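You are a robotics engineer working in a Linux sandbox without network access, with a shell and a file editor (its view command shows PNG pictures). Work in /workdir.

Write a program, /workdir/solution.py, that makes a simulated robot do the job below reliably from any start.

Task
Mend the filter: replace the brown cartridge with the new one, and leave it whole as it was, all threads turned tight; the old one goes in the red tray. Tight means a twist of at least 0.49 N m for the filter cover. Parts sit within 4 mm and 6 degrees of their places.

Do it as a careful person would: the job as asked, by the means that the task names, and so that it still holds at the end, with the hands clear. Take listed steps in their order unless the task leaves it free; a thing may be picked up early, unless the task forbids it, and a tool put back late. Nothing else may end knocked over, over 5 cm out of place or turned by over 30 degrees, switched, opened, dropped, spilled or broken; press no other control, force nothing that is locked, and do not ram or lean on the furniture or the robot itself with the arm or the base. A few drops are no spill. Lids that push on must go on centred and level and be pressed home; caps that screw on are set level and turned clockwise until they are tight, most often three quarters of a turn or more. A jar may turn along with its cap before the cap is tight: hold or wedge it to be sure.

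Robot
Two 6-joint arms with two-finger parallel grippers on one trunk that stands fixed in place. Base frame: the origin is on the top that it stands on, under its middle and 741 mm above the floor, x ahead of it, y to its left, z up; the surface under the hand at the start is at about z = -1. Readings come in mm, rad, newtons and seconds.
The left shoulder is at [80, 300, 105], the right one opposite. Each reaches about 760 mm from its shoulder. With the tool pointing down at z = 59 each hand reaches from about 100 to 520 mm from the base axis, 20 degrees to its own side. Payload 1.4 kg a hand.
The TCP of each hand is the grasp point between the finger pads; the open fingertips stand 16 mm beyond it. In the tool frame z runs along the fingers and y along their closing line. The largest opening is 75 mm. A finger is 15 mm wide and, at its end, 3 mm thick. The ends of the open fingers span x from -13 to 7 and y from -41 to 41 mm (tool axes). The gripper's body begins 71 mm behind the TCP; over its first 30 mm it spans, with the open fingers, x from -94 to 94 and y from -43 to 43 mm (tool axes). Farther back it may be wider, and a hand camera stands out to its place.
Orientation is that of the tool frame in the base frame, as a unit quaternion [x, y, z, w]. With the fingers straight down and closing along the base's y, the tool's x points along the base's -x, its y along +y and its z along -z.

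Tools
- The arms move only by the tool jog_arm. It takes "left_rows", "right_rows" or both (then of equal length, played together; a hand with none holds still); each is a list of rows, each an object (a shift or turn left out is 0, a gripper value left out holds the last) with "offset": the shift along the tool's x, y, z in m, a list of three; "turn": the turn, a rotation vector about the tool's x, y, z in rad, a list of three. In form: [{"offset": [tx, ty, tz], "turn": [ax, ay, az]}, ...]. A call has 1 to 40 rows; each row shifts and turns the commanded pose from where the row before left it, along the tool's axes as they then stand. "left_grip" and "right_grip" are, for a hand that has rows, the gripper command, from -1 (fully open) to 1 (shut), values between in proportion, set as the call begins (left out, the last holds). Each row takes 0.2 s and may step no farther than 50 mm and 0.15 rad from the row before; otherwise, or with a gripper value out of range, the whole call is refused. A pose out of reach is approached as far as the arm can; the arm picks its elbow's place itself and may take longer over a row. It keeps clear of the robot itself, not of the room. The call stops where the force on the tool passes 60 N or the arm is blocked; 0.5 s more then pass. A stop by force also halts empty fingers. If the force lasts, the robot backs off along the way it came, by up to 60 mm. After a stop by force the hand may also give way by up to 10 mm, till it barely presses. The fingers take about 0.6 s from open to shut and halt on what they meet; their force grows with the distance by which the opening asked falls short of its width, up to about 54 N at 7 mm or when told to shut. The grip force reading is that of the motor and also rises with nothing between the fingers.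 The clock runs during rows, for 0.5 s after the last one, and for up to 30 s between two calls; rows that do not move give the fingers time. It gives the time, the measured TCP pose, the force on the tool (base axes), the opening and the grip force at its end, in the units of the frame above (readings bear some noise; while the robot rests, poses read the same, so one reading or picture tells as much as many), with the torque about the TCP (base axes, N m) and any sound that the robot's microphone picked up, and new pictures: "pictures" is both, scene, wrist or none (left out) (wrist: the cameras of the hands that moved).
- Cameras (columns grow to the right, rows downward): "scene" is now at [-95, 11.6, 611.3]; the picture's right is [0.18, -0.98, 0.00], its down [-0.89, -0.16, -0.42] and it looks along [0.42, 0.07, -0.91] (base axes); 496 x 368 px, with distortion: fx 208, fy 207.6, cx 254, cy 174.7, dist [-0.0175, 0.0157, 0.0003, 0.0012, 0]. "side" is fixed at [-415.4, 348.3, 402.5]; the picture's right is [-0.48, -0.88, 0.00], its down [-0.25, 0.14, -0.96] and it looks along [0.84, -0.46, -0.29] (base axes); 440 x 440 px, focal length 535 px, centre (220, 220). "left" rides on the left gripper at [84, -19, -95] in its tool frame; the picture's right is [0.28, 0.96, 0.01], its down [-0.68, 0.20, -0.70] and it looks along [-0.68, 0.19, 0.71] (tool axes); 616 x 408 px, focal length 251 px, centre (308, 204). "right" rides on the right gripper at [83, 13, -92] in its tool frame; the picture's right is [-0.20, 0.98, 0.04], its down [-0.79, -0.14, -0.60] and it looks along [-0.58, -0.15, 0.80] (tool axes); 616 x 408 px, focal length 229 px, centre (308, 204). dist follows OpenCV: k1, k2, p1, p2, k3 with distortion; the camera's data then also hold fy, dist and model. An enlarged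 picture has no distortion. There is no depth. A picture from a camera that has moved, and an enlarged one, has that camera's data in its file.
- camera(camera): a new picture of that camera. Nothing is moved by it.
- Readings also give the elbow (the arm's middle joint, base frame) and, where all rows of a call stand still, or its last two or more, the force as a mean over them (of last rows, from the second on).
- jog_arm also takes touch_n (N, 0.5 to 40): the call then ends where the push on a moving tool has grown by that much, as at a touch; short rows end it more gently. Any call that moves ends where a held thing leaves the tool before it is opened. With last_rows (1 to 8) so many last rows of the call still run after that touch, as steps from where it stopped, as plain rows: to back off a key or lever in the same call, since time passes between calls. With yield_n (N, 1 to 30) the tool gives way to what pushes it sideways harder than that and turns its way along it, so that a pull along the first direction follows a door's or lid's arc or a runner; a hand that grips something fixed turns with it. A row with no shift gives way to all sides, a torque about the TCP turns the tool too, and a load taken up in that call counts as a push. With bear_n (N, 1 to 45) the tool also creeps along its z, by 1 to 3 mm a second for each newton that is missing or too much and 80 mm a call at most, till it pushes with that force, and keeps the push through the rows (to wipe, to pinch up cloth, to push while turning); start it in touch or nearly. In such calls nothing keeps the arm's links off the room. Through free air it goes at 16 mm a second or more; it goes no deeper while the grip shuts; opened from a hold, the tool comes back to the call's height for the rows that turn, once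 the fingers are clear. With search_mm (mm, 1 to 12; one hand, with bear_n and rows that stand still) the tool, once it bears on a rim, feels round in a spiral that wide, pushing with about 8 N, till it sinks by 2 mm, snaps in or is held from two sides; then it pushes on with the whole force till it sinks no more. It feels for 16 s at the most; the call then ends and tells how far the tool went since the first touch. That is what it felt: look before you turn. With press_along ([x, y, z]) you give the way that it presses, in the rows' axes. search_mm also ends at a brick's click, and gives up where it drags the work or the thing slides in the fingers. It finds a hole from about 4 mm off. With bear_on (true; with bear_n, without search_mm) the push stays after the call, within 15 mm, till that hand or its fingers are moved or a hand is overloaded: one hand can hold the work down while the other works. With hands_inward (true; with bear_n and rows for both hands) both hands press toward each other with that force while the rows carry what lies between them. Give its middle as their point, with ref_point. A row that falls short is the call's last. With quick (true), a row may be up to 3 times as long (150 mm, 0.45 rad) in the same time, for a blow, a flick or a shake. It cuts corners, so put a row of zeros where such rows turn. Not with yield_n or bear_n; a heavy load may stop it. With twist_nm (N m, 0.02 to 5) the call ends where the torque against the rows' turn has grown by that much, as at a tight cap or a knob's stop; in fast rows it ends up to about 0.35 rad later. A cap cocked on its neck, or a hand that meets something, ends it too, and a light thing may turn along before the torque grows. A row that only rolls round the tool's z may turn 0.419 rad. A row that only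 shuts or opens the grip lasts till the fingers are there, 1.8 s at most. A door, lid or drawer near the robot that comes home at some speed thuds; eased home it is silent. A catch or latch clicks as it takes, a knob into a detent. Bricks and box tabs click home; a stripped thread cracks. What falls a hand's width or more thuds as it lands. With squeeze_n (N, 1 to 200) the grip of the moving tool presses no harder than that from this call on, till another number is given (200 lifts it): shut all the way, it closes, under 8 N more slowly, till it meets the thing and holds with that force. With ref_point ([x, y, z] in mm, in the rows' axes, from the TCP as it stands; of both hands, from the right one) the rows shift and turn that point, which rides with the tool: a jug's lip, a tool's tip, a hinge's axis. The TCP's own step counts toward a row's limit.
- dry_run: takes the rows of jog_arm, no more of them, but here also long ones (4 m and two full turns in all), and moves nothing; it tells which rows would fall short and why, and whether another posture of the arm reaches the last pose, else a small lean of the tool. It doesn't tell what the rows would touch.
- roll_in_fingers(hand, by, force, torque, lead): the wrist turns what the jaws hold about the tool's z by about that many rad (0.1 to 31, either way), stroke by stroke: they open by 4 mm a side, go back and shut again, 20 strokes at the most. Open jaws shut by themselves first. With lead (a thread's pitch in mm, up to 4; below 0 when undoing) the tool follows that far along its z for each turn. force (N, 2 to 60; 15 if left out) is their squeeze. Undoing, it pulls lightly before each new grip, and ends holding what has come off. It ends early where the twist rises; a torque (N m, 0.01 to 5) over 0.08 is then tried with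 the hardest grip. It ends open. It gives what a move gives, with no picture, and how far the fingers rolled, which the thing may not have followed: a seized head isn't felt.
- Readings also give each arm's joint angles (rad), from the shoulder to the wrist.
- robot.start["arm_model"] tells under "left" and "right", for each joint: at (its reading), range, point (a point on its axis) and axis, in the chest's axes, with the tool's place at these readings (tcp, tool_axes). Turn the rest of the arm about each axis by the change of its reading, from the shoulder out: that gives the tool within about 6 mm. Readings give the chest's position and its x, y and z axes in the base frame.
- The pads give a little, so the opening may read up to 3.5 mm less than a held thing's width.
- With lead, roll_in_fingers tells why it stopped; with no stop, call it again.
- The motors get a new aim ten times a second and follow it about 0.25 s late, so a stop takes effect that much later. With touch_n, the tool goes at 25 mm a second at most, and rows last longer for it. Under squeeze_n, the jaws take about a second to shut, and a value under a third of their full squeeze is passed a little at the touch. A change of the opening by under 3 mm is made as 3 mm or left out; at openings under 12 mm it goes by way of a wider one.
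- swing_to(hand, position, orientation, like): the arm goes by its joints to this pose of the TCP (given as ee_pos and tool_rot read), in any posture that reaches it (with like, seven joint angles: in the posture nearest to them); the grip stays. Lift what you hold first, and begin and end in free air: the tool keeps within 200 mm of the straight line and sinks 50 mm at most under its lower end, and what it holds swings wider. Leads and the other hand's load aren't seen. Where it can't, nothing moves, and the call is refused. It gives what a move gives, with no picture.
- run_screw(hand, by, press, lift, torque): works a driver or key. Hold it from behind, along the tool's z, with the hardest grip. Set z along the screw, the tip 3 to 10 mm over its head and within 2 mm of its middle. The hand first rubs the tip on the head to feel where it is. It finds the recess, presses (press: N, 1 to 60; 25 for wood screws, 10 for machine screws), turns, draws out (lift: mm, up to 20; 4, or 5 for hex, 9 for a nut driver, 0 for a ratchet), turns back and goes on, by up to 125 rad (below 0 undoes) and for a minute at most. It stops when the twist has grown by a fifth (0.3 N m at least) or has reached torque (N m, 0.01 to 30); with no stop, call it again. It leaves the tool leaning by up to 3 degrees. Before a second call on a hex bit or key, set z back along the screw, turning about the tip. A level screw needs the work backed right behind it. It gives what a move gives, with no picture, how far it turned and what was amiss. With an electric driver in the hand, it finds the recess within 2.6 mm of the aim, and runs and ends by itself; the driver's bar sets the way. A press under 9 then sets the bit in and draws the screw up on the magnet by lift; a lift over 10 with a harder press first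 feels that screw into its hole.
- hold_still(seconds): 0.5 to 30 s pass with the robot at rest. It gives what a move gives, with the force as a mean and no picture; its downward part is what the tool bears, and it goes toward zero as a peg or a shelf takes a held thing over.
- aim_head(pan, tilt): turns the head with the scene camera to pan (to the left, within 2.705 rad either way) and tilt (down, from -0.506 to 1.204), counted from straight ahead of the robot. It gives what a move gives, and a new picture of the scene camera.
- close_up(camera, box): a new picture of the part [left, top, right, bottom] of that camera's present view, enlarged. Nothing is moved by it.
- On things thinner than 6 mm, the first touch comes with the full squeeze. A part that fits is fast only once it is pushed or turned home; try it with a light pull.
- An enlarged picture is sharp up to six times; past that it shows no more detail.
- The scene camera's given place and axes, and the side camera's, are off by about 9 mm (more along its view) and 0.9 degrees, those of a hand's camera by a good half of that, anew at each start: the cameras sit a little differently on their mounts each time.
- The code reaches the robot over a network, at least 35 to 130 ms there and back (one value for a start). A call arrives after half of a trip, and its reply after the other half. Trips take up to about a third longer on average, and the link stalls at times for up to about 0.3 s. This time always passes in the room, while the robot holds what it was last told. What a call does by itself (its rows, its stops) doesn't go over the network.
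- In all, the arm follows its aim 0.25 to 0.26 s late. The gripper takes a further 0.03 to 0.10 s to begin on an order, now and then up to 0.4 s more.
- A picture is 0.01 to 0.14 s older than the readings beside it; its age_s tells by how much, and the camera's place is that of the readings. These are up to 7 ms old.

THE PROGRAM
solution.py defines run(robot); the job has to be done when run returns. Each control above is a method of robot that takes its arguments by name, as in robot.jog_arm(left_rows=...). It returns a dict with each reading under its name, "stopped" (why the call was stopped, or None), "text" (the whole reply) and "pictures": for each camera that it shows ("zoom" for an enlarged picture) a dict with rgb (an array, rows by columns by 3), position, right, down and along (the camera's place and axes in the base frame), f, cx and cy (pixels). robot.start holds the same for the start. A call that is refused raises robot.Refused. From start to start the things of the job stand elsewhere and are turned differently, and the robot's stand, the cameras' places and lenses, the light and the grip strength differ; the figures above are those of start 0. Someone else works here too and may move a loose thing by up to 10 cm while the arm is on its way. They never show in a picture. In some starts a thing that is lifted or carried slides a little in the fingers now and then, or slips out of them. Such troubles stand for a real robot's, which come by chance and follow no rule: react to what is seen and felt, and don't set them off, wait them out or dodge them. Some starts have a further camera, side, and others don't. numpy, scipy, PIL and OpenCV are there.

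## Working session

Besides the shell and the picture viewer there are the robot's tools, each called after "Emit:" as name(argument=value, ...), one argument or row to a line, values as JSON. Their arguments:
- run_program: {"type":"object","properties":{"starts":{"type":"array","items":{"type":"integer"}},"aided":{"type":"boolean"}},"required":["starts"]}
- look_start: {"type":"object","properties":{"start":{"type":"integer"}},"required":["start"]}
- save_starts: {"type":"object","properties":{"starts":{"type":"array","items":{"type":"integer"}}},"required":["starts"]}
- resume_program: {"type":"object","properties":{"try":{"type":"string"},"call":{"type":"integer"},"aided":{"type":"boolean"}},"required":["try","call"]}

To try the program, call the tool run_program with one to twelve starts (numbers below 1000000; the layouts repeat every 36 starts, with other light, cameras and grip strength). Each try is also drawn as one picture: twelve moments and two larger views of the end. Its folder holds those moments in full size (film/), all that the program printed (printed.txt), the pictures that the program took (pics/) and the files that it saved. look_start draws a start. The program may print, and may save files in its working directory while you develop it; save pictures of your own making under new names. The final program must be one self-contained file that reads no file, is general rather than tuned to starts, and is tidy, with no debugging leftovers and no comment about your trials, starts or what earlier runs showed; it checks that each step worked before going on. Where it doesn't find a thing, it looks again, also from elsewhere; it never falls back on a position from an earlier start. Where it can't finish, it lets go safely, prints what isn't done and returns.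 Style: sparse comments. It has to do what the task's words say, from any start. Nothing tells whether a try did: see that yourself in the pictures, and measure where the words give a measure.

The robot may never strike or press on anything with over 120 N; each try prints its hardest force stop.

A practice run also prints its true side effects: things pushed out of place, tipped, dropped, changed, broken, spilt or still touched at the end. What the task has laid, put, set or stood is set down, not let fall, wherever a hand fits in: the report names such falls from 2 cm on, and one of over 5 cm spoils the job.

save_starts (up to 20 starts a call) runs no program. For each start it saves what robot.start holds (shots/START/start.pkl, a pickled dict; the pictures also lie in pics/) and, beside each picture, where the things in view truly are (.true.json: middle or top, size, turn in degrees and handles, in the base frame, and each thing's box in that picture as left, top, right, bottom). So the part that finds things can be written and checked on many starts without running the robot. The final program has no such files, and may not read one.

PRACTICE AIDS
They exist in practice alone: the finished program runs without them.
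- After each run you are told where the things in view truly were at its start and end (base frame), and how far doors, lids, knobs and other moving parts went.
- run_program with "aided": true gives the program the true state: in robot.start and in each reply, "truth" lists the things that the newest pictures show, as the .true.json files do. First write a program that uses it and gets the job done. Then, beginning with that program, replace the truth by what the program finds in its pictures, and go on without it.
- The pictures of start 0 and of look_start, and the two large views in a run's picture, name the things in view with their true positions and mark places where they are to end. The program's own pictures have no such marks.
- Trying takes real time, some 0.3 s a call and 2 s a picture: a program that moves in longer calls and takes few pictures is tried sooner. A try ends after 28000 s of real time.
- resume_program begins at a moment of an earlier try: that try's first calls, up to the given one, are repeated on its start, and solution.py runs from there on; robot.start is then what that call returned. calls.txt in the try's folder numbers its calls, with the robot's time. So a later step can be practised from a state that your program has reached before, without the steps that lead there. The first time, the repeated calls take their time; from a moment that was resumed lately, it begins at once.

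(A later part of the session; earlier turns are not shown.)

```bash
cd /workdir && cat src/f_world.py tools/hooks.py tools/build.py tools/dev.py tools/mont.py
```

```text
# ---------------------------------------------------------------- where things are, and ways between them

class World:
    def __init__(self, robot):
        self.link, self.survey = Link(robot), Survey(robot.start)
        self.arms = [Arm(hand, self.link, self.survey) for hand in ("left", "right")]
        self.base, self.cover, self.plug, self.tray, self.leaflet = Base(), Cover(), Plug(), Tray(), Leaflet()
        self.old, self.new = Cartridge("old cartridge", "brown"), Cartridge("new cartridge", "white", bore=(0, 3))
        self.things = [self.base, self.cover, self.plug, self.old, self.new, self.tray, self.leaflet, Mast()]
        self.greys = {name: View(name, robot.start["pictures"][name]).grey for name in ("left", "right", "scene")}
        self.overview = None
        self.threaded = True

    @property
    def table(self):
        return self.survey.state[2]

    def other(self, arm):
        return self.arms[1 - self.arms.index(arm)]

    def holder(self, part):
        return next((arm for arm in self.arms if arm.load is part), None)

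    def standing(self):
        return [thing for thing in self.things if thing.pose is not None and not self.holder(thing)]

    def stack(self, point):
        """The things that stand under or round a point."""
        return [thing for thing in self.standing() if norm((thing.pose.p - point)[:2]) < min(thing.radius, 60)]

    def solids_but(self, *things):
        return [(thing.solids, thing.pose) for thing in self.things if thing.pose is not None and thing not in (*things, self.tray)]

    # -------- pictures

    def view(self, name, picture):
        view = View(name, picture, self.greys[name])
        view.pose = self.survey.camera(view, self.survey.state)
        for arm in self.arms:
            if arm.load:
                arm.load.pose = arm.pose @ arm.grip
            if arm.hand == name:
                view.fingers = [(finger_solids(arm.width) + PALM, view.pose.inverse() @ arm.pose)]
            else:
                view.mask(np.vstack(arm.balls(arm.joints)))
        return view

    def photo(self, name):
        view = self.view(name, self.link.call("camera", camera=name)["pictures"][name])
        if name == "scene":
            self.overview = view
        return view

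    def turn_head(self, pan):
        self.overview = self.view("scene", self.link.call("aim_head", pan=pan, tilt=0.95)["pictures"]["scene"])

    def close_up(self, centre, radius):
        wide = self.overview
        wide.pose = self.survey.camera(wide, self.survey.state)
        half = wide.size / 2 * np.clip(2 * radius * wide.scale(centre) / wide.size[1], 1 / 6, 1)
        uv = np.clip(wide.project(centre), half, wide.size - half)
        return self.view("scene", self.link.call("close_up", camera="scene", box=np.r_[uv - half, uv + half].tolist())["pictures"]["zoom"])

    def match(self, thing, view, guess, doubt, pivot=None, least=0.6):
        fit = Fit([view], thing.solids, guess, doubt, thing.middle if pivot is None else pivot, self.solids_but(thing))
        return fit if fit.quality > least and fit.length > min(1.5 * thing.extent, 300) else None

    # -------- calibration

    def learn(self, view, place, fit, pivot, play=np.zeros(6)):
        seen = self.survey.update(view, place, fit, pivot, play)
        base = self.survey.base(self.survey.state)
        shift = base.p - self.base.pose.p
        for thing in self.standing():
            if thing.solids:
                thing.pose = thing.pose.shifted(shift)
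        self.base.pose = base
        return seen

    def register(self, view):
        """Corrects the view and its arm by the filter's base, and by the cover while that is on its thread."""
        survey, base, cover = self.survey, self.base, self.cover
        fit = self.match(base, view, base.pose, survey.doubt(view, survey.base, base.middle))
        if fit:
            self.learn(view, survey.base, fit, base.middle)
        if self.threaded:
            seat = base.pose.inverse() @ cover.pose

            def place(state):
                return survey.base(state) @ seat

            fit = self.match(cover, view, cover.pose, survey.doubt(view, place, cover.middle) + [0, 1, 0, 0.1])
            if fit:
                seen = self.learn(view, place, fit, cover.middle, [0.3, 0.3, 2, 0.002, 0.002, 0.2])
                cover.pose = Pose([*base.pose.p[:2], seen.p[2]], about(UP, seen.yaw))
        return fit is not None

    def register_whole(self, view):
        parts, pivot = (self.base, self.cover, self.plug, self.old), 90 * UP
        solids = self.base.solids + raised(COLLAR + CAP, self.cover.pose.p[2] - self.table) + raised(self.old.solids, CARTRIDGE_SEAT)
        doubt, others = self.survey.doubt(view, self.survey.base, pivot), self.solids_but(*parts)
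        for tilt in ([0, 0, 0], [1, 0, 0], [-1, 0, 0], [0, 1, 0], [0, -1, 0]):
            guess = self.base.pose.turned(1.5 * doubt[2] * np.array(tilt), self.base.pose(pivot))
            fit = Fit([view], solids, guess, doubt, pivot, others)
            if fit.quality > 0.62 and fit.length > 400:
                self.learn(view, self.survey.base, fit, pivot, [1.5, 1.5, 1.5, 0.01, 0.01, 0.02])
                return True
        return False

    def register_fingers(self, arm, view):
        view.fingers = []
        fit = Fit([view], finger_solids(arm.width), arm.pose, [5, 5, 0.008, 0.006], np.zeros(3), [(PALM, arm.pose)])
        if fit.quality > 0.7:
            self.survey.update(view, lambda state: self.survey.tool(view, state), fit, np.zeros(3))
        view.fingers = [(finger_solids(arm.width) + PALM, view.pose.inverse() @ arm.pose)]

    def find_filter(self):
        shape = SOCKET + raised(COLLAR + CAP, COVER_SHUT) + raised(self.old.solids, CARTRIDGE_SEAT)
        for guess in itertools.islice(candidates(self.overview, shape, [Pose()]), 3):
            view = self.close_up(guess(90 * UP), 130)
            fit = Fit([view], shape, guess, [10, 10, 0.015, 0], 90 * UP)
            if fit.quality > 0.45:
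                self.survey.state[Survey.BASE] = [*fit.pose.p[:2], 0, best_spin([view], PLATE, fit.pose, [(shape, fit.pose)]).yaw]
                self.base.pose = self.survey.base(self.survey.state)
                self.old.pose = self.base.pose.raised(CARTRIDGE_SEAT)
                self.plug.pose = self.old.pose.raised(PLUG_SEAT)
                handle = best_spin([view], CAP + HANDLE, fit.pose.raised(COVER_SHUT))
                self.cover.pose = Pose(self.base.pose(COVER_SHUT * UP), about(UP, handle.yaw))
                if self.register_whole(view):
                    self.register(view)
                return True
        return False

    # -------- loose things

    def in_the_open(self, thing, pose):
        middle = pose(thing.middle)[None]
        board, eye = self.leaflet.pose, self.overview.pose.p
        if thing is self.leaflet or board is None:
            return True
        hidden = self.leaflet.solids[0].hits(board.inverse()(middle), unit(eye - middle) @ board.R, 0, 2000)
        return not hidden[0]

    def find(self, thing, fallen=True):
        """Looks for a thing with the head camera: where it was, then all over the table."""
        if thing.pose is not None and self.confirm(thing, thing.pose):
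            return True
        self.photo("scene")
        for rests in (thing.upright, thing.fallen if fallen else ()):
            guesses = candidates(self.overview, thing.solids, [rest.raised(self.table) for rest in rests])
            guesses = (guess for guess in guesses if self.in_the_open(thing, guess))
            if any(self.confirm(thing, guess) for guess in itertools.islice(guesses, 4)):
                return True
        return False

    def confirm(self, thing, guess):
        view = self.close_up(guess(thing.middle), thing.extent + 30)
        if thing is self.cover:
            guess = best_spin([view], thing.solids, Fit([view], COLLAR + CAP, guess, [5, 1, 0.01, 0.08], thing.middle).pose)
        fit = self.match(thing, view, guess, [5, 1, 0.01, 0.08], least=0.55)
        if fit:
            thing.pose = fit.pose
        return fit is not None

    def viewpoint(self, arm, target, height, swing=0.0, room=20):
        """A posture from which the hand's camera sees a column of that height, if there is one."""
        turn, lean, back, z = grid(np.arange(-60, 61, 15) * DEG, np.arange(15, 56, 10) * DEG, range(70, 220, 35), range(150, 290, 30)).T
        azimuth = arm.heading(target) + turn
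        tools = Pose(target - back[:, None] * about(UP, azimuth)[..., 0], aim(azimuth, lean)).raised(z)
        seen = (tools @ arm.lens).inverse()(target + rings((70, 0), (50, height))[::2])
        cut = np.maximum(np.abs(seen[..., :2]) / np.maximum(seen[..., 2:], 1) - [1.0, 0.66], 0).sum(axis=(1, 2))
        q = arm.chain.inverse(tools)
        cost = self.strain(arm, q, room=room) + 100 * cut + 25 * np.abs(turn - swing) + norm(seen).mean(axis=1) / 10
        return q[cost.argmin()] if np.isfinite(cost.min()) else None

    def free_spots(self, arm, part):
        """Bare places on the table for a part, best first."""
        view = self.overview
        spots = grid(range(110, 460, 20), range(-400, 401, 20), [self.table])
        patch = spots[:, None] + rings((part.radius + 15, 0), (part.radius / 2, 0))
        light, tint = (View.sample(view.maps[name], view.project(patch)) for name in ("light", "tint"))
        doubt = 3 * (~view.shows(patch)).mean(axis=1) + 3 * tint.mean(axis=1) + 2 * np.maximum(np.ptp(light, axis=1) - 0.3, 0)
        column = spots[:, None] + np.outer([0, 1, 2], part.middle)
        room = np.min([thing.gap(column).min(axis=1) for thing in self.standing() if thing is not part], axis=0) - part.radius
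        lanes = [thing.pose.p - 130 * unit((thing.pose.p - start) * [1, 1, 0]) for thing in (self.base, self.new, self.tray)
                 for start in (view.pose.p, *(one.foot for one in self.arms)) if norm((thing.pose.p - start)[:2]) < 520]
        lane = norm((spots[:, None] - lanes)[..., :2]).min(axis=1) - part.radius
        feet = np.min([norm((spots - one.foot)[:, :2]) for one in self.arms], axis=0)
        cost = (doubt + np.maximum(70 - room, 0) / 40 + np.maximum(70 - lane, 0) * part.middle[2] / 5000
                + ((norm((spots - arm.foot)[:, :2]) - 290) / 130) ** 2 + norm(spots - self.base.pose.p) / 600)
        usable = (room > 20) & (feet > 120 + part.radius)
        return spots[usable][np.argsort(cost[usable])]

    # -------- planning

    def gaps(self, arm, q, width=None, ignore=(), loaded=False):
        """For each posture, the distances to the table, the robot and each thing."""
        base, upper, fore, wrist, hand = arm.balls(q, width)
        if loaded:
            hand = np.concatenate([hand, carried(arm.chain.forward(q) @ arm.grip, np.pad(arm.load.corners, ((0, 0), (0, 1))))], axis=-2)
        balls, other = np.concatenate([upper, fore, wrist, hand], axis=-2), self.other(arm)
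        own = np.concatenate([base, upper], axis=-2)[..., None, :]
        gaps = [(balls[..., 2] - balls[..., 3]).min(axis=-1) - self.table,
                between(balls, np.vstack(other.balls(other.joints))) - 15,
                (norm(hand[..., None, :, :3] - own[..., :3]) - hand[..., None, :, 3] - own[..., 3]).min(axis=(-1, -2))]
        gaps += [(thing.gap(balls[..., :3]) - balls[..., 3]).min(axis=-1) for thing in self.standing() if thing not in ignore]
        return np.stack(gaps, axis=-1)

    @staticmethod
    def crowding(gaps):
        return np.sum((np.maximum(45 - gaps, 0) / 12) ** 3, axis=-1)

    def strain(self, arm, q, width=None, ignore=(), room=4):
        """How awkward these postures are; infinite where the arm cannot go."""
        slack = arm.slack(q)
        cost, able = np.full(slack.shape, np.inf), slack > 0
        if able.any():
            gaps = self.gaps(arm, q[able], width, ignore)
            cramp = (np.maximum(0.2 - slack[able], 0) / 0.07) ** 3 + 3 * q[able][:, 5] ** 2
            cost[able] = np.where(gaps.min(axis=-1) > room, self.crowding(gaps) + cramp, np.inf)
        return cost

    def route(self, arm, goal):
        """Joint waypoints to a posture: the cheapest way through postures above and beside the direct one."""
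        chain, start, loaded = arm.chain, arm.joints, arm.load is not None
        share, out, up = grid(np.linspace(0, 1, 5), [-130, -60, 0, 70], [0, 40, 90, 150, 210]).T
        direct = chain.forward(start + np.outer(share, goal - start))
        nodes = chain.inverse(direct.shifted(out[:, None] * about(UP, arm.heading(direct.p))[..., 0]).raised(up))
        nodes = np.clip(nodes, chain.low + 0.12, chain.high - 0.12)
        nodes = np.vstack([start, goal, nodes[arm.slack(nodes) > 0]])
        gaps = self.gaps(arm, nodes, loaded=loaded)
        least = np.minimum(gaps[:2].min(axis=0), 10) - 3
        nodes = nodes[np.all(gaps > least, axis=1)]
        cost = norm((nodes[:, None] - nodes) * arm.LEVERS) + 30
        checked = np.eye(len(nodes), dtype=bool)
        while True:
            total, before = dijkstra(np.where(checked, cost, cost * (1 + checked.sum() / 300)), indices=1, return_predecessors=True)
            if not np.isfinite(total[0]):
                raise Trouble(f"the {arm.hand} arm finds no free way")
            way = [0]
            while way[-1] != 1:
                way.append(before[way[-1]])
            fresh = [(a, b) for a, b in itertools.pairwise(way) if not checked[a, b]]
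            if not fresh:
                return nodes[way[1:]]
            for a, b in fresh:
                q = np.linspace(nodes[a], nodes[b], int(cost[a, b] / 18) + 2)
                gaps = self.gaps(arm, q, loaded=loaded)
                passable = np.all(gaps > least) and arm.slack(q).min() > min(arm.slack(start), 0) - 0.01
                cost[a, b] = cost[b, a] = cost[a, b] * (1 + self.crowding(gaps).mean()) if passable else np.inf
                checked[a, b] = checked[b, a] = True

    def travel(self, arm, goal):
        if norm((goal - arm.joints) * arm.LEVERS) > 10:
            arm.follow(self.route(arm, goal), 28 if arm.load else 42)




# ---- development hooks
import pickle, time, traceback
np.set_printoptions(precision=1, suppress=True, linewidth=220)
NAMES = {'cover': 'filter cover', 'guide plug': 'yellow guide plug', 'old cartridge': 'brown cartridge', 'new cartridge': 'cartridge', 'red tray': 'red tray', 'leaflet': 'leaflet'}
class Dev: T = {}; n = 0; depth = 0; t = 0; job = None; log = None; last = {}
def log(*a): print(f'{Dev.n:4d} {Dev.t:6.1f} ' + '  ' * Dev.depth, *a, file=Dev.log, flush=True)
def true(name):
    t = Dev.T.get(NAMES.get(name))
    return f"TRUE {np.array(t['centre'])} yaw {t['yaw']:.0f} tilt {t['tilt']}" if t else ''
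class Proxy:
    def __init__(s, robot):
        s.robot = robot; s.start = robot.start; s.Refused = robot.Refused; s.rec = []; s.note(robot.start)
    def note(s, r):
        Dev.t = r.get('time_s', Dev.t)
        for t in r.get('truth', []):
            o = Dev.T.get(t['name'])
            if o and 'centre' in t and Dev.job and norm(np.subtract(t['centre'], o['centre'])) > 4 and t['name'] not in [NAMES[a.load.name] for a in Dev.job.world.arms if a.load]:
                log('!! MOVED', t['name'], o['centre'], '->', t['centre'], t['tilt'])
            Dev.T[t['name']] = t
    def __getattr__(s, name):
        def f(**kw):
            try: r = getattr(s.robot, name)(**kw)
            except s.Refused as e:
                s.rec.append((name, kw, str(e))); log('REFUSED', name, e); raise
            Dev.n += 1; s.note(r)
            s.rec.append((name, {k: len(v) if k.endswith('_rows') else v for k, v in kw.items()}, {**r, 'pictures': {c: {k: v for k, v in p.items() if k != 'rgb'} for c, p in r.get('pictures', {}).items()}}))
            extra = [l for l in r['text'].split('\n') if l and not l.startswith(('left_', 'right_', 'chest', 'head pan', 'time_s', 'left joints', 'right joints')) and 'times; it has' not in l]
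            if extra and name not in ('camera', 'close_up'): log('TEXT', extra)
            return r
        return f
def hook(cls, name, before=None, after=None):
    f = getattr(cls, name, None)
    if f is None: return
    static = isinstance(cls.__dict__[name], staticmethod)
    def g(*a, **k):
        if before: log(name, before(*a, **k)); Dev.depth += 1
        t = time.time()
        try: r = f(*a, **k)
        finally: Dev.depth -= bool(before)
        if after:
            x = after(r, *a, **k)
            if x is not None: log(name + '>', x, f'({time.time() - t:.0f}s)' if time.time() - t > 3 and not before and name != 'follow' else '')
        return r
    setattr(cls, name, staticmethod(g) if static else g)
def nm(*a, **k): return ' '.join(getattr(x, 'name', None) or getattr(x, 'hand', '') for x in a).strip()
def a_follow(r, arm, way, *a, **k):
    goal = arm.chain.forward(np.atleast_2d(way)[-1]); d = goal.step_to(arm.pose)
    s = f"{arm.hand[0]} {arm.pose.p} az {bearing(arm.pose.axis) / DEG:.0f} ln {180 - arm.pose.tilt / DEG:.0f} err {d[:3]} {d[3:] / DEG} F {arm.reading('ft_force')} Tz {arm.reading('torque')[2]} w {arm.width}"
    if arm.load: s += f" trim {arm.trim / DEG} bel {(arm.pose @ arm.grip)(arm.load.middle)} {true(arm.load.name)}"
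    return s
def a_match(r, w, thing, view, guess, doubt, *a, **k):
    f = Dev.fit
    if f.length == 0: return None
    d = guess.step_to(f.pose, thing.middle)
    return f"{thing.name} {view.name} {'ok' if r else 'NO'} q {f.quality:.2f} len {f.length:.0f} d {d[:3]} {d[3:] / DEG} at {f.pose(thing.middle)} yaw {f.pose.yaw / DEG:.0f} tilt {f.pose.tilt / DEG:.1f} {true(thing.name)}"
def a_fit(r, f, *a, **k): Dev.fit = f
def a_update(r, sv, view, *a, **k):
    return f"{view.name} q {Dev.fit.quality:.2f} base {sv.state[:3]} dq {sv.offsets(view.name) / DEG if view.name != 'scene' else ''} mount {sv.state[sv.MOUNT[view.name]] / [1, 1, 1, DEG, DEG, DEG]}" if not Dev.job.surveyed else None
hook(Fit, '__init__', after=a_fit); hook(Arm, 'follow', after=a_follow); hook(World, 'match', after=a_match); hook(Survey, 'update', after=a_update)
hook(World, 'register_whole', after=lambda r, w, v: f'{v.name} {r} q {Dev.fit.quality:.2f} len {Dev.fit.length}')
hook(World, 'route', after=lambda r, w, arm, goal: f"{len(r)} legs, least gap {min(w.gaps(arm, np.linspace(a, b, 20), loaded=arm.load is not None).min() for a, b in itertools.pairwise([arm.joints, *r])):.0f}")
hook(Arm, 'fingers', after=lambda r, arm, w, *a, **k: f"{arm.hand[0]} {w:.0f} -> {arm.width} force {arm.reading('grip_force')} at {arm.pose.p}")
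hook(Job, 'turn', after=lambda r, j, arm, angle, *a, **k: f"{angle / DEG:.0f} -> {r / DEG:.1f} {true('cover')} {Dev.T.get('filter cover', {}).get('foot_top_z', '')}")
for _n in 'take_stock calibrate grasp let_go take put line_up carry unscrew screw_down recover check_table locate inspect'.split(): hook(Job, _n, before=nm)
for _n in 'draw_up lower snug'.split(): hook(Job, _n, before=nm, after=lambda r, *a, **k: r)
hook(Trouble, '__init__', after=lambda r, e, *a: 'TROUBLE ' + str(a)) if '__init__' in Trouble.__dict__ else setattr(Trouble, '__init__', lambda s, *a: log('TROUBLE', *a))
hook(Job, '__init__', after=lambda r, j, *a: setattr(Dev, 'job', j))
_run = run
def run(robot):
    Dev.log = Dev.log or open('log.txt', 'w'); p = Proxy(robot)
    try: _run(p)
    except Exception:
        log(traceback.format_exc()); raise
    finally:
        log('END')
        if not getattr(robot, 'replay', False): pickle.dump((robot.start, p.rec), open('rec.pkl', 'wb'))
import glob,sys
s=''.join(open(f).read() for f in sorted(glob.glob('src/*.py')))
if 'final' not in sys.argv: s+=open('tools/hooks.py').read()
for f in sys.argv[1:]:
    if f.endswith('.py'): s+=open(f).read()
open('solution.py','w').write(s);compile(s,'solution.py','exec');print(len(s.splitlines()),'lines')
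import pickle,glob,sys,json,time
for f in sorted(glob.glob('src/*.py')): exec(compile(open(f).read(),f,'exec'))
np.set_printoptions(precision=2,suppress=True,linewidth=220)
def load(d):
    s,REC=pickle.load(open(f'runs/{d}/rec.pkl','rb'));return s,REC
def shot(st):
    s=pickle.load(open(f'shots/{st}/start.pkl','rb'));T={}
    for f in glob.glob(f'shots/{st}/pics/*.true.json'):
        for t in json.load(open(f))['things']: T[t['name']]=t
    return s,T
SHOTS=sorted(int(p.split('/')[1]) for p in glob.glob('shots/*/start.pkl'))
def truth(r): return {t['name']:t for t in r['truth']}
def tpose(t): return Pose([*t['centre'][:2],t['foot_top_z'][0]],about(UP,t['yaw']*DEG))
def draw(v,items,k=2,flip=False,gain=1.3):
    im=cv2.resize(np.clip(v.rgb*gain,0,255).astype(np.uint8),None,fx=k,fy=k,interpolation=cv2.INTER_CUBIC)
    for i,(solids,pose) in enumerate(items):
        o=Outline(v,solids,pose,[x for j,x in enumerate(items) if j!=i],max(2.0,4/k/v.scale(pose.p)))
        if not len(o.points): continue
        off,st=o.edges(3)
        for uv,a,b,sh in zip(o.uv,off,st,v.shows(o.points)):
            if sh: cv2.circle(im,tuple(np.round(((uv+0.5)*k-0.5)*16).astype(int)),14,(0,255,0) if abs(a)<1.2 and b>0.12 else (255,0,0),-1,cv2.LINE_AA,4)
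    return im[::-1,::-1].copy() if flip else im
def save(ims,cols,name='tmp/a.png'):
    h=max(i.shape[0] for i in ims);w=max(i.shape[1] for i in ims);rows=(len(ims)+cols-1)//cols
    M=np.zeros((h*rows,w*cols,3),np.uint8)
    for k,i in enumerate(ims): M[k//cols*h:k//cols*h+i.shape[0],k%cols*w:k%cols*w+i.shape[1]]=i
    cv2.imwrite(name,M[:,:,::-1])
import sys
from PIL import Image, ImageDraw
def mont(files, out, cols, scale=1.0, label=True):
    ims=[Image.open(f).convert('RGB') for f in files]
    w=int(max(i.width for i in ims)*scale); h=int(max(i.height for i in ims)*scale)
    rows=(len(ims)+cols-1)//cols
    M=Image.new('RGB',(w*cols,h*rows))
    for k,(i,f) in enumerate(zip(ims,files)):
        i=i.resize((int(i.width*scale),int(i.height*scale)),Image.LANCZOS)
        if label: ImageDraw.Draw(i).text((3,3),'/'.join(f.split('/')[-3:]).replace('/pics',''),fill=(255,255,0))
        M.paste(i,((k%cols)*w,(k//cols)*h))
    M.save(out)
if __name__=='__main__':
    mont(sys.argv[4:],sys.argv[1],int(sys.argv[2]),float(sys.argv[3]))
```

```bash
cd /workdir && cat src/g_job.py
```

```text
# ---------------------------------------------------------------- the job

def backed(tool):
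    return tool.shifted(25 * UP - 45 * tool.axis)


def opening(width):
    return min(width + 32, Arm.OPEN)


class Place:
    """Where a part goes: at a height on its host, or on the bare table. It comes in from entry mm above."""

    def __init__(self, host, height, entry):
        self.host, self.height, self.entry = host, height, entry

    @property
    def point(self):
        return self.host.pose(self.height * UP)


class Job:
    def __init__(self, robot):
        world = self.world = World(robot)
        self.aside = Place(None, 0, 20)
        self.homes = {world.old: Place(world.tray, TRAY_FLOOR, 45), world.new: Place(world.base, CARTRIDGE_SEAT, 36),
                      world.plug: Place(world.new, PLUG_SEAT, 20), world.cover: Place(world.base, COVER_LOOSE, 130)}
        self.surveyed = self.tight = False

    # -------- looking

    def park(self, arm):
        self.world.travel(arm, arm.rest)

    def search(self, name, found):
        world = self.world
        if found():
            return
        for pan in (-0.5, 0.5, 0.0):
            world.turn_head(pan)
            if found():
                return
        raise Trouble(f"the {name} is nowhere to be seen")

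    def locate(self, thing):
        self.search(thing.name, lambda: self.world.find(thing))

    def take_stock(self):
        world = self.world
        for arm in world.arms:
            world.register_fingers(arm, world.photo(arm.hand))
        world.turn_head(0.0)
        self.search("filter", world.find_filter)
        for thing in (world.leaflet, world.tray, world.new):
            world.find(thing, fallen=False)
        for arm in world.arms:
            self.park(arm)
            arm.resync()
        world.find(world.leaflet)
        self.locate(world.tray)
        self.locate(world.new)
        for arm in world.arms:
            self.calibrate(arm)
        world.register(world.close_up(world.base.pose(90 * UP), 120))
        self.surveyed = True

    def calibrate(self, arm):
        world, good = self.world, 0
        for swing in (0, 30, -30):
            posture = world.viewpoint(arm, world.base.pose.p, 195, swing * DEG, 20 if good else 40)
            if posture is not None:
                world.travel(arm, posture)
                view = world.photo(arm.hand)
                world.register_fingers(arm, view)
                good += world.register_whole(view) and world.register(view)
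        self.park(arm)
        if not good:
            raise Trouble(f"the {arm.hand} hand's camera does not make out the filter")

    # -------- taking hold

    def goal_points(self, arm, part, place):
        return place.point[None] if place.host else self.world.free_spots(arm, part)[:40:5]

    def best_goal(self, arm, part, grip, points, entry):
        """The cost and the pose of the part for the first of these points that the arm can set it on."""
        world = self.world
        for point in points:
            goals = spins(360, 15).shifted(point)
            tools = (goals @ grip.inverse()).raised([[0], [entry + 15]])
            cost = world.strain(arm, arm.chain.inverse(tools), Arm.OPEN, world.stack(point) + [part]).sum(axis=0)
            if np.isfinite(cost.min()):
                return cost.min(), goals[cost.argmin()]
        return np.inf, None

    def best_hold(self, part, place, lift):
        world, options = self.world, []
        sides = Pose([side.p for side, _ in part.sides], [side.R for side, _ in part.sides])
        widths = np.array([width for _, width in part.sides])
        for arm in world.arms:
            points = self.goal_points(arm, part, place)
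            for hold in part.holds:
                tools = part.pose @ sides @ hold
                cost = sum(world.strain(arm, arm.chain.inverse(pose), opening(widths.max()), world.stack(part.pose.p))
                           for pose in (tools, backed(tools), tools.raised(lift))) + widths - widths.min()
                k = cost.argmin()
                if np.isfinite(cost[k]):
                    there = self.best_goal(arm, part, hold.inverse(), points, place.entry)[0]
                    odd = ((np.pi - hold.tilt - part.best_lean) / (5 * DEG)) ** 2
                    options.append((cost[k] + there + odd, arm, sides[k] @ hold, widths[k]))
        options = [option for option in options if np.isfinite(option[0])]
        return min(options, key=lambda option: option[0])[1:] if options else None

    def sight(self, arm, part):
        """Measures a standing part with the hand's camera."""
        world = self.world
        view = world.photo(arm.hand)
        seen = world.register(view)
        if not (part is world.cover and world.threaded):
            seen = world.match(part, view, part.pose, [6, 3, 0.02, 0.1])
            if seen:
                part.pose = seen.pose
        if not seen:
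            raise Trouble(f"the {part.name} is not where it was")

    def grasp(self, arm, part, hold, width):
        world = self.world
        self.park(world.other(arm))
        if abs(arm.width - opening(width)) > 4:
            arm.fingers(opening(width))
        world.travel(arm, arm.chain.inverse(backed(part.pose @ hold)))
        self.sight(arm, part)
        arm.move((part.pose @ hold).raised(12), pace=20)
        if not (part is world.cover and world.threaded):
            self.sight(arm, part)
        arm.settle(part.pose @ hold, 1.2 if part is world.plug else 2)
        arm.fingers(0, part.squeeze)
        if abs(arm.width - width + 1) > 4:
            raise Trouble(f"the {arm.hand} hand did not get hold of the {part.name}")

    def let_go(self, arm):
        if arm.load:
            arm.load.pose, arm.load = arm.pose @ arm.grip, None
        arm.relax()
        arm.fingers(opening(arm.width))
        arm.move(backed(arm.pose), pace=20)

    def draw_up(self, arm, height):
        """Lifts the held part straight up. False if it does not come along."""
        start = arm.pose
        for rise in np.linspace(14, height, int(np.ceil((height - 14) / 26)) + 1):
            arm.move(start.raised(rise), pace=10)
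            if arm.pose.p[2] < start.p[2] + min(rise - 8, 0.75 * rise):
                return False
        return True

    def take(self, part, place):
        world = self.world
        lift = 15 + max([home.entry for other, home in self.homes.items()
                         if type(other) is type(part) and world.base in world.stack(part.pose.p)], default=20)
        choice = self.best_hold(part, place, lift)
        if choice is None:
            place, choice = self.aside, self.best_hold(part, self.aside, lift)
        if choice is None:
            raise Trouble(f"no hand can get at the {part.name}")
        arm, hold, width = choice
        self.grasp(arm, part, hold, width)
        if hold.axis[2] > 0:
            part.pose = part.pose.turned(np.pi * part.pose.R[:, 0], part.pose(part.middle))
        arm.load, arm.grip = part, arm.pose.inverse() @ part.pose
        if not self.draw_up(arm, lift):
            self.let_go(arm)
            raise Trouble(f"the {part.name} does not come up")
        return arm, place

    # -------- setting down

    def check_grip(self, arm, view, doubt):
        part = arm.load
        pivot = arm.grip.inverse().p * UP
        for pitch in (0, 12, -12, 25, -25):
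            guess = arm.pose @ arm.grip.turned([0, pitch * DEG, 0], np.zeros(3))
            fit = self.world.match(part, view, guess, doubt, pivot)
            if fit:
                part.pose, arm.grip = fit.pose, arm.pose.inverse() @ fit.pose
                return True
        return False

    def line_up(self, arm, place, goal):
        """Brings the held part upright over its place, as the cameras see both. Returns the part's goal."""
        world, part = self.world, arm.load
        for _ in range(3):
            view = world.photo(arm.hand)
            world.register(view)
            self.check_grip(arm, view, [3, 3, 0.08, 0.02])
            if place.host is world.new:
                fit = world.match(world.new, view, world.new.pose, [3, 2, 0.03, 0])
                if not fit:
                    raise Trouble("the new cartridge is not where it was")
                world.new.pose = fit.pose
            if part is world.cover and place.host:
                view = world.close_up(world.base.pose(160 * UP), 175)
                world.register(view)
                self.check_grip(arm, view, [3, 1.5, 0.04, 0.02])
            if place.host:
                goal = Pose(place.point, goal.R)
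            miss = part.pose.step_to(goal.raised(place.entry))
            arm.settle(goal.raised(place.entry) @ arm.grip.inverse())
            if norm(miss[:2]) < 4 and norm(miss[3:5]) < 3 * DEG or place.host in (None, world.tray):
                break
        return goal

    @staticmethod
    def lower(arm, tool, entry):
        """Goes down till the part rests. False if it is held up on the way."""
        for height in np.linspace(entry, 12, int(np.ceil((entry - 12) / 22)) + 1)[1:]:
            arm.move(tool.raised(height), pace=10)
            if arm.pose.p[2] > tool.p[2] + height + 8:
                return False
            arm.settle(tool.raised(height), 2)
        for depth in (4, 8, 12):
            arm.move(tool.raised(-depth), pace=5, free=False)
            if arm.pose.p[2] > tool.p[2] - depth + 4:
                break
        return arm.pose.p[2] < tool.p[2] + 5

    def put(self, arm, place):
        world, part = self.world, arm.load
        goal = self.best_goal(arm, part, arm.grip, self.goal_points(arm, part, place), place.entry)[1]
        if goal is None:
            raise Trouble(f"the {arm.hand} hand cannot bring the {part.name} to its place")
        world.travel(arm, arm.chain.inverse(goal.raised(place.entry + 12) @ arm.grip.inverse()))
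        for _ in range(3):
            goal = self.line_up(arm, place, goal)
            tool = goal @ arm.grip.inverse()
            if self.lower(arm, tool, place.entry):
                self.let_go(arm)
                part.pose = goal
                self.sight(arm, part)
                return
            arm.move(tool.raised(place.entry + 10), pace=10)
        raise Trouble(f"the {part.name} does not go down into its place")

    def carry(self, part, place):
        world = self.world
        arm = world.holder(part)
        if arm is None:
            for one in world.arms:
                self.park(one)
            self.check_table()
            arm, place = self.take(part, place)
        self.put(arm, place)

    def check_table(self):
        world = self.world
        for thing in (world.tray, world.new, world.old, world.cover, world.plug):
            if world.base not in world.stack(thing.pose.p):
                self.locate(thing)
        world.photo("scene")

    # -------- the thread

    def best_stroke(self, sense):
        """The arms take turns, each handing over halfway between their headings."""
        world, cover, options = self.world, self.world.cover, []
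        axis = cover.pose.p
        for arm, hold, (side, width) in itertools.product(world.arms, cover.holds, cover.sides):
            heading = arm.heading(axis)
            handover = heading + sense * (sense * (world.other(arm).heading(axis) - heading) % np.pi) / 2
            tool = cover.pose @ side @ hold
            wanted = sense * wrap(handover - bearing(tool.axis))
            if not -10 * DEG < wanted < 150 * DEG:
                continue
            angles = np.linspace(0, max(wanted, 25 * DEG), 9)
            sweep = tool.turned(np.outer(sense * angles, UP), axis)
            cost = sum(world.strain(arm, arm.chain.inverse(poses), opening(width), world.stack(axis), 8) for poses in (sweep, backed(sweep)))
            n = np.isfinite(np.cumsum(cost)).sum()
            if n > 2:
                odd = ((np.pi - hold.tilt - cover.best_lean) / (3 * DEG)) ** 2
                lifts = sense > 0 and arm.slack(arm.chain.inverse(sweep[:n].raised(150))).max() > 0.05
                options.append((cost[:n].max() / 2 + odd + 2 * width - angles[n - 1] / DEG - 20 * lifts, arm, side @ hold, width, sense * angles[n - 1]))
        if not options:
            raise Trouble("no hand can turn the cover's handle")
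        return min(options, key=lambda option: option[0])[1:]

    def grip_handle(self, sense):
        for arm in self.world.arms:
            self.park(arm)
        arm, hold, width, angle = self.best_stroke(sense)
        self.grasp(arm, self.world.cover, hold, width)
        return arm, angle

    def sweep(self, arm, angle):
        angles = np.linspace(0, angle, 13)
        return arm.pose.turned(np.outer(angles, UP), self.world.base.pose.p).raised(PITCH * angles / (2 * np.pi))

    def turn(self, arm, angle, press=0, pace=30, **options):
        """Turns the gripped cover. Returns how far it went."""
        cover, before = self.world.cover, arm.pose
        arm.follow(arm.chain.inverse(self.sweep(arm, angle)[1:].raised(-press)), pace, free=False, **options)
        turned = before.step_to(arm.pose)[5]
        cover.pose = cover.pose.turned(turned * UP, cover.pose.p).raised(PITCH * turned / (2 * np.pi))
        return turned

    def unscrew(self):
        world, cover = self.world, self.world.cover
        lift = self.homes[cover].entry + 12
        self.tight = False
        for _ in range(24):
            arm, angle = self.grip_handle(1)
            slack = arm.slack(arm.chain.inverse(self.sweep(arm, angle).raised(lift)))
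            if slack.max() > 0:
                first = angle * max(np.argmax(np.minimum(slack, 0.2) - 0.01 * np.abs(np.arange(13) - 6)), 1) / 12
                angle -= self.turn(arm, first)
                seat = arm.pose
                arm.load, arm.grip = cover, seat.inverse() @ cover.pose
                if self.draw_up(arm, lift):
                    world.threaded = False
                    return
                arm.load, arm.trim = None, np.zeros(6)
                arm.move(seat, free=False)
            if angle > 8 * DEG:
                self.turn(arm, angle)
            self.let_go(arm)
        raise Trouble("the cover does not come off")

    def snug(self, arm):
        """Leads the cover by a few degrees at a time, so that the soft wrist bounds the twist."""
        lead = 8 * DEG
        while lead < 20 * DEG and arm.slack(arm.chain.inverse(backed(self.sweep(arm, -lead)))).min() > 0:
            turned = self.turn(arm, -lead, press=2, pace=8)
            twist = arm.reading("torque")[2]
            if twist > 1.1 and turned > -2 * DEG:
                return True
            if twist < 0.3 and turned < -lead / 2:
                break
            if turned > -2 * DEG:
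                lead += 1.5 * DEG
        return False

    def screw_down(self):
        world = self.world
        world.threaded = True
        for _ in range(24):
            arm, angle = self.grip_handle(-1)
            turned = self.turn(arm, angle, press=4, pace=24, twist_nm=0.5)
            self.tight = (turned - angle > 8 * DEG or arm.reading("torque")[2] > 0.5) and self.snug(arm)
            self.let_go(arm)
            if self.tight:
                return
        raise Trouble("the cover does not get tight")

    # -------- the order of work

    def in_filter(self, part):
        return norm((part.pose.p - self.world.base.pose.p)[:2]) < 45

    def at_home(self, part):
        miss = part.pose.p - self.homes[part].point
        return not self.world.holder(part) and norm(miss[:2]) < (50 if part is self.world.old else 7) and abs(miss[2]) < 7

    def step(self):
        """Does the next thing that is due. False when nothing is left."""
        world = self.world
        cover, plug, old, new = world.cover, world.plug, world.old, world.new
        if not self.surveyed:
            self.take_stock()
            return True
        filled = self.at_home(new) and self.at_home(plug)
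        if not filled and world.threaded:
            self.unscrew()
        elif not filled and (self.in_filter(cover) or world.holder(cover)):
            self.carry(cover, self.aside)
        elif not self.at_home(new) and (self.in_filter(plug) or world.holder(plug)):
            self.carry(plug, self.aside)
        elif due := [part for part in self.homes if not self.at_home(part)]:
            self.carry(due[0], self.homes[due[0]])
        elif not self.tight:
            self.screw_down()
        else:
            return False
        return True

    def recover(self):
        for arm in self.world.arms:
            if arm.load and arm.width > 0.5 * arm.load.sides[0][1]:
                continue
            arm.load = None
            if norm((arm.joints - arm.rest) * arm.LEVERS) > 40:
                self.let_go(arm)
                self.park(arm)

    def work(self):
        for _ in range(4):
            try:
                while self.step():
                    pass
                break
            except Trouble as trouble:
                print(trouble)
                self.recover()
        for arm in self.world.arms:
            self.park(arm)


def run(robot):
    Job(robot).work()
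```

View /workdir/start0/pics/000_scene.png

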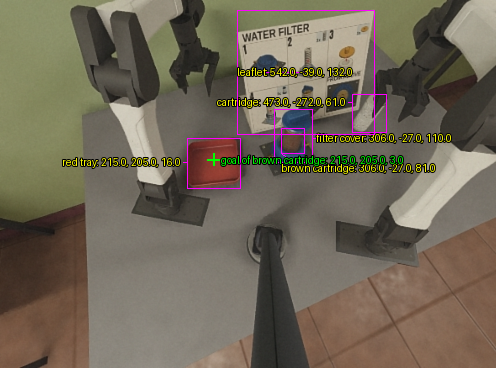

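```bash
cd /workdir && python3 tools/build.py && ls runs && (git status 2>&1 | head -3)
```

```text
1580 lines
002_start0
003_start0
004_start0
004_start3
005_start0
006_start0
007_start0
008_start0
009_start1
009_start2
009_start3
009_start6
009_start8
009_start9
010_start13
010_start2
010_start7
bash: line 107: git: command not found
```

Emit:
run_program(
  starts=[1,2,3,8],
  aided=true,
)

```text
start 1: the program crashed; ended at 475 s after 245 calls; force stops 0; side effects: wr filter cover is still touched; picture: runs/011_start1/film.png
truly, at the start (base frame, mm): cartridge middle [175.0, -46.0, 60.0], turned -39.0 degrees; yellow guide plug middle [334.0, 109.0, 146.0], turned -88.0 degrees; filter cover middle [334.0, 109.0, 109.0], turned -88.0 degrees; brown cartridge middle [334.0, 109.0, 80.0], turned -88.0 degrees; scrap top [252.0, 315.0, 1.0], turned -109.0 degrees; red tray middle [252.0, 315.0, 15.0], turned -109.0 degrees; leaflet middle [628.0, 240.0, 130.0], turned -90.0 degrees
truly, at the end (base frame, mm): cartridge middle [175.0, -46.0, 60.0], turned -39.0 degrees; yellow guide plug middle [332.0, 110.0, 146.0], turned -88.0 degrees; filter cover middle [334.0, 109.0, 119.0], turned 146.0 degrees; brown cartridge middle [332.0, 110.0, 80.0], turned -88.0 degrees; scrap top [252.0, 315.0, 1.0], turned -109.0 degrees; red tray middle [252.0, 315.0, 15.0], turned -109.0 degrees; leaflet middle [628.0, 240.0, 130.0], turned -90.0 degrees
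the right hand did not get hold of the cover
the right hand did not get hold of the cover
the right hand did not get hold of the cover
the right hand did not get hold of the cover
Traceback (most recent call last):
  File "solution.py", line 1491, in work
    while self.step():
          ~~~~~~~~~^^
  File "solution.py", line 1466, in step
    self.unscrew()
    ~~~~~~~~~~~~^^
  File "solution.py", line 1542, in g
    try: r = f(*a, **k)
             ~^^^^^^^^^
  File "solution.py", line 1405, in unscrew
    arm, angle = self.grip_handle(1)
                 ~~~~~~~~~~~~~~~~^^^
  File "solution.py", line 1385, in grip_handle
    self.grasp(arm, self.world.cover, hold, width)
    ~~~~~~~~~~^^^^^^^^^^^^^^^^^^^^^^^^^^^^^^^^^^^^
  File "solution.py", line 1542, in g
    try: r = f(*a, **k)
             ~^^^^^^^^^
  File "solution.py", line 1234, in grasp
    raise Trouble(f"the {arm.hand} hand did not get hold of the {part.name}")
<run_path>.Trouble: the right hand did not get hold of the cover

During handling of the above exception, another exception occurred:

Traceback (most recent call last):
  File "solution.py", line 1575, in run
    try: _run(p)
         ~~~~^^^
  File "solution.py", line 1502, in run
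    Job(robot).work()
    ~~~~~~~~~~~~~~~^^
  File "solution.py", line 1496, in work
    self.recover()
    ~~~~~~~~~~~~^^
  File "solution.py", line 1542, in g
    try: r = f(*a, **k)
             ~^^^^^^^^^
  File "solution.py", line 1485, in recover
    self.let_go(arm)
    ~~~~~~~~~~~^^^^^
  File "solution.py", line 1542, in g
    try: r = f(*a, **k)
             ~^^^^^^^^^
  File "solution.py", line 1241, in let_go
    arm.move(backed(arm.pose), pace=20)
    ~~~~~~~~^^^^^^^^^^^^^^^^^^^^^^^^^^^
  File "solution.py", line 817, in move
    raise Trouble(f"the {self.hand} arm cannot reach that far")
<run_path>.Trouble: the right arm cannot reach that far

start 2: the program ran to its end; ended at 519 s after 255 calls; force stops 0; side effects: wr guide is still touched; picture: runs/011_start2/film.png
truly, at the start (base frame, mm): cartridge middle [387.0, -233.0, 56.0], turned 43.0 degrees; yellow guide plug middle [353.0, 6.0, 142.0], turned -86.0 degrees; filter cover middle [353.0, 6.0, 105.0], turned -86.0 degrees; brown cartridge middle [353.0, 6.0, 76.0], turned -86.0 degrees; scrap top [397.0, 287.0, -3.0], turned -113.0 degrees; red tray middle [397.0, 287.0, 11.0], turned -113.0 degrees; leaflet middle [582.0, -39.0, 126.0], turned -90.0 degrees
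truly, at the end (base frame, mm): cartridge middle [387.0, -233.0, 56.0], turned 43.0 degrees; yellow guide plug middle [285.0, -300.0, 253.0], turned -130.0 degrees; filter cover middle [144.0, 94.0, 74.0], turned 133.0 degrees; brown cartridge middle [250.0, -300.0, 196.0], turned -131.0 degrees; scrap top [397.0, 287.0, -3.0], turned -113.0 degrees; red tray middle [397.0, 287.0, 11.0], turned -113.0 degrees; leaflet middle [582.0, -39.0, 126.0], turned -90.0 degrees
the guide plug does not go down into its place
the guide plug does not go down into its place
the right hand cannot bring the guide plug to its place
the right hand cannot bring the guide plug to its place

start 3: the program ran to its end; ended at 569 s after 333 calls; force stops 0; side effects: none; picture: runs/011_start3/film.png
truly, at the start (base frame, mm): cartridge middle [253.0, -282.0, 55.0], turned -140.0 degrees; yellow guide plug middle [285.0, -56.0, 141.0], turned -99.0 degrees; filter cover middle [285.0, -56.0, 104.0], turned -99.0 degrees; brown cartridge middle [285.0, -56.0, 75.0], turned -99.0 degrees; scrap top [287.0, 156.0, -3.0], turned -66.0 degrees; red tray middle [287.0, 156.0, 10.0], turned -66.0 degrees; leaflet middle [498.0, -104.0, 125.0], turned -103.0 degrees
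truly, at the end (base frame, mm): cartridge middle [285.0, -55.0, 75.0], turned -62.0 degrees; yellow guide plug middle [127.0, -54.0, 6.0], turned -46.0 degrees; filter cover middle [417.0, 380.0, 74.0], turned -164.0 degrees; brown cartridge middle [283.0, 159.0, 59.0], turned -92.0 degrees; scrap top [287.0, 156.0, -3.0], turned -66.0 degrees; red tray middle [287.0, 156.0, 10.0], turned -66.0 degrees; leaflet middle [498.0, -104.0, 125.0], turned -103.0 degrees
the guide plug is not where it was
the guide plug is not where it was
the guide plug is not where it was
the guide plug is not where it was

start 8: the program ran to its end; ended at 523 s after 318 calls; force stops 0; side effects: none; picture: runs/011_start8/film.png
truly, at the start (base frame, mm): cartridge middle [140.0, -164.0, 53.0], turned -89.0 degrees; yellow guide plug middle [338.0, 7.0, 139.0], turned -90.0 degrees; filter cover middle [338.0, 7.0, 102.0], turned -90.0 degrees; brown cartridge middle [338.0, 7.0, 73.0], turned -90.0 degrees; scrap top [355.0, 210.0, -6.0], turned -91.0 degrees; red tray middle [355.0, 210.0, 8.0], turned -91.0 degrees; leaflet middle [606.0, -70.0, 123.0], turned -105.0 degrees
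truly, at the end (base frame, mm): cartridge middle [124.0, -78.0, 18.0], turned -170.0 degrees; yellow guide plug middle [329.0, -180.0, 4.0], turned -104.0 degrees; filter cover middle [129.0, 99.0, 71.0], turned 134.0 degrees; brown cartridge middle [359.0, 202.0, 57.0], turned -40.0 degrees; scrap top [355.0, 210.0, -6.0], turned -91.0 degrees; red tray middle [355.0, 210.0, 8.0], turned -91.0 degrees; leaflet middle [606.0, -70.0, 123.0], turned -105.0 degrees
the new cartridge does not come up
the right arm was stopped: out of reach
the right arm was stopped: out of reach
the right arm was stopped: out of reach
```

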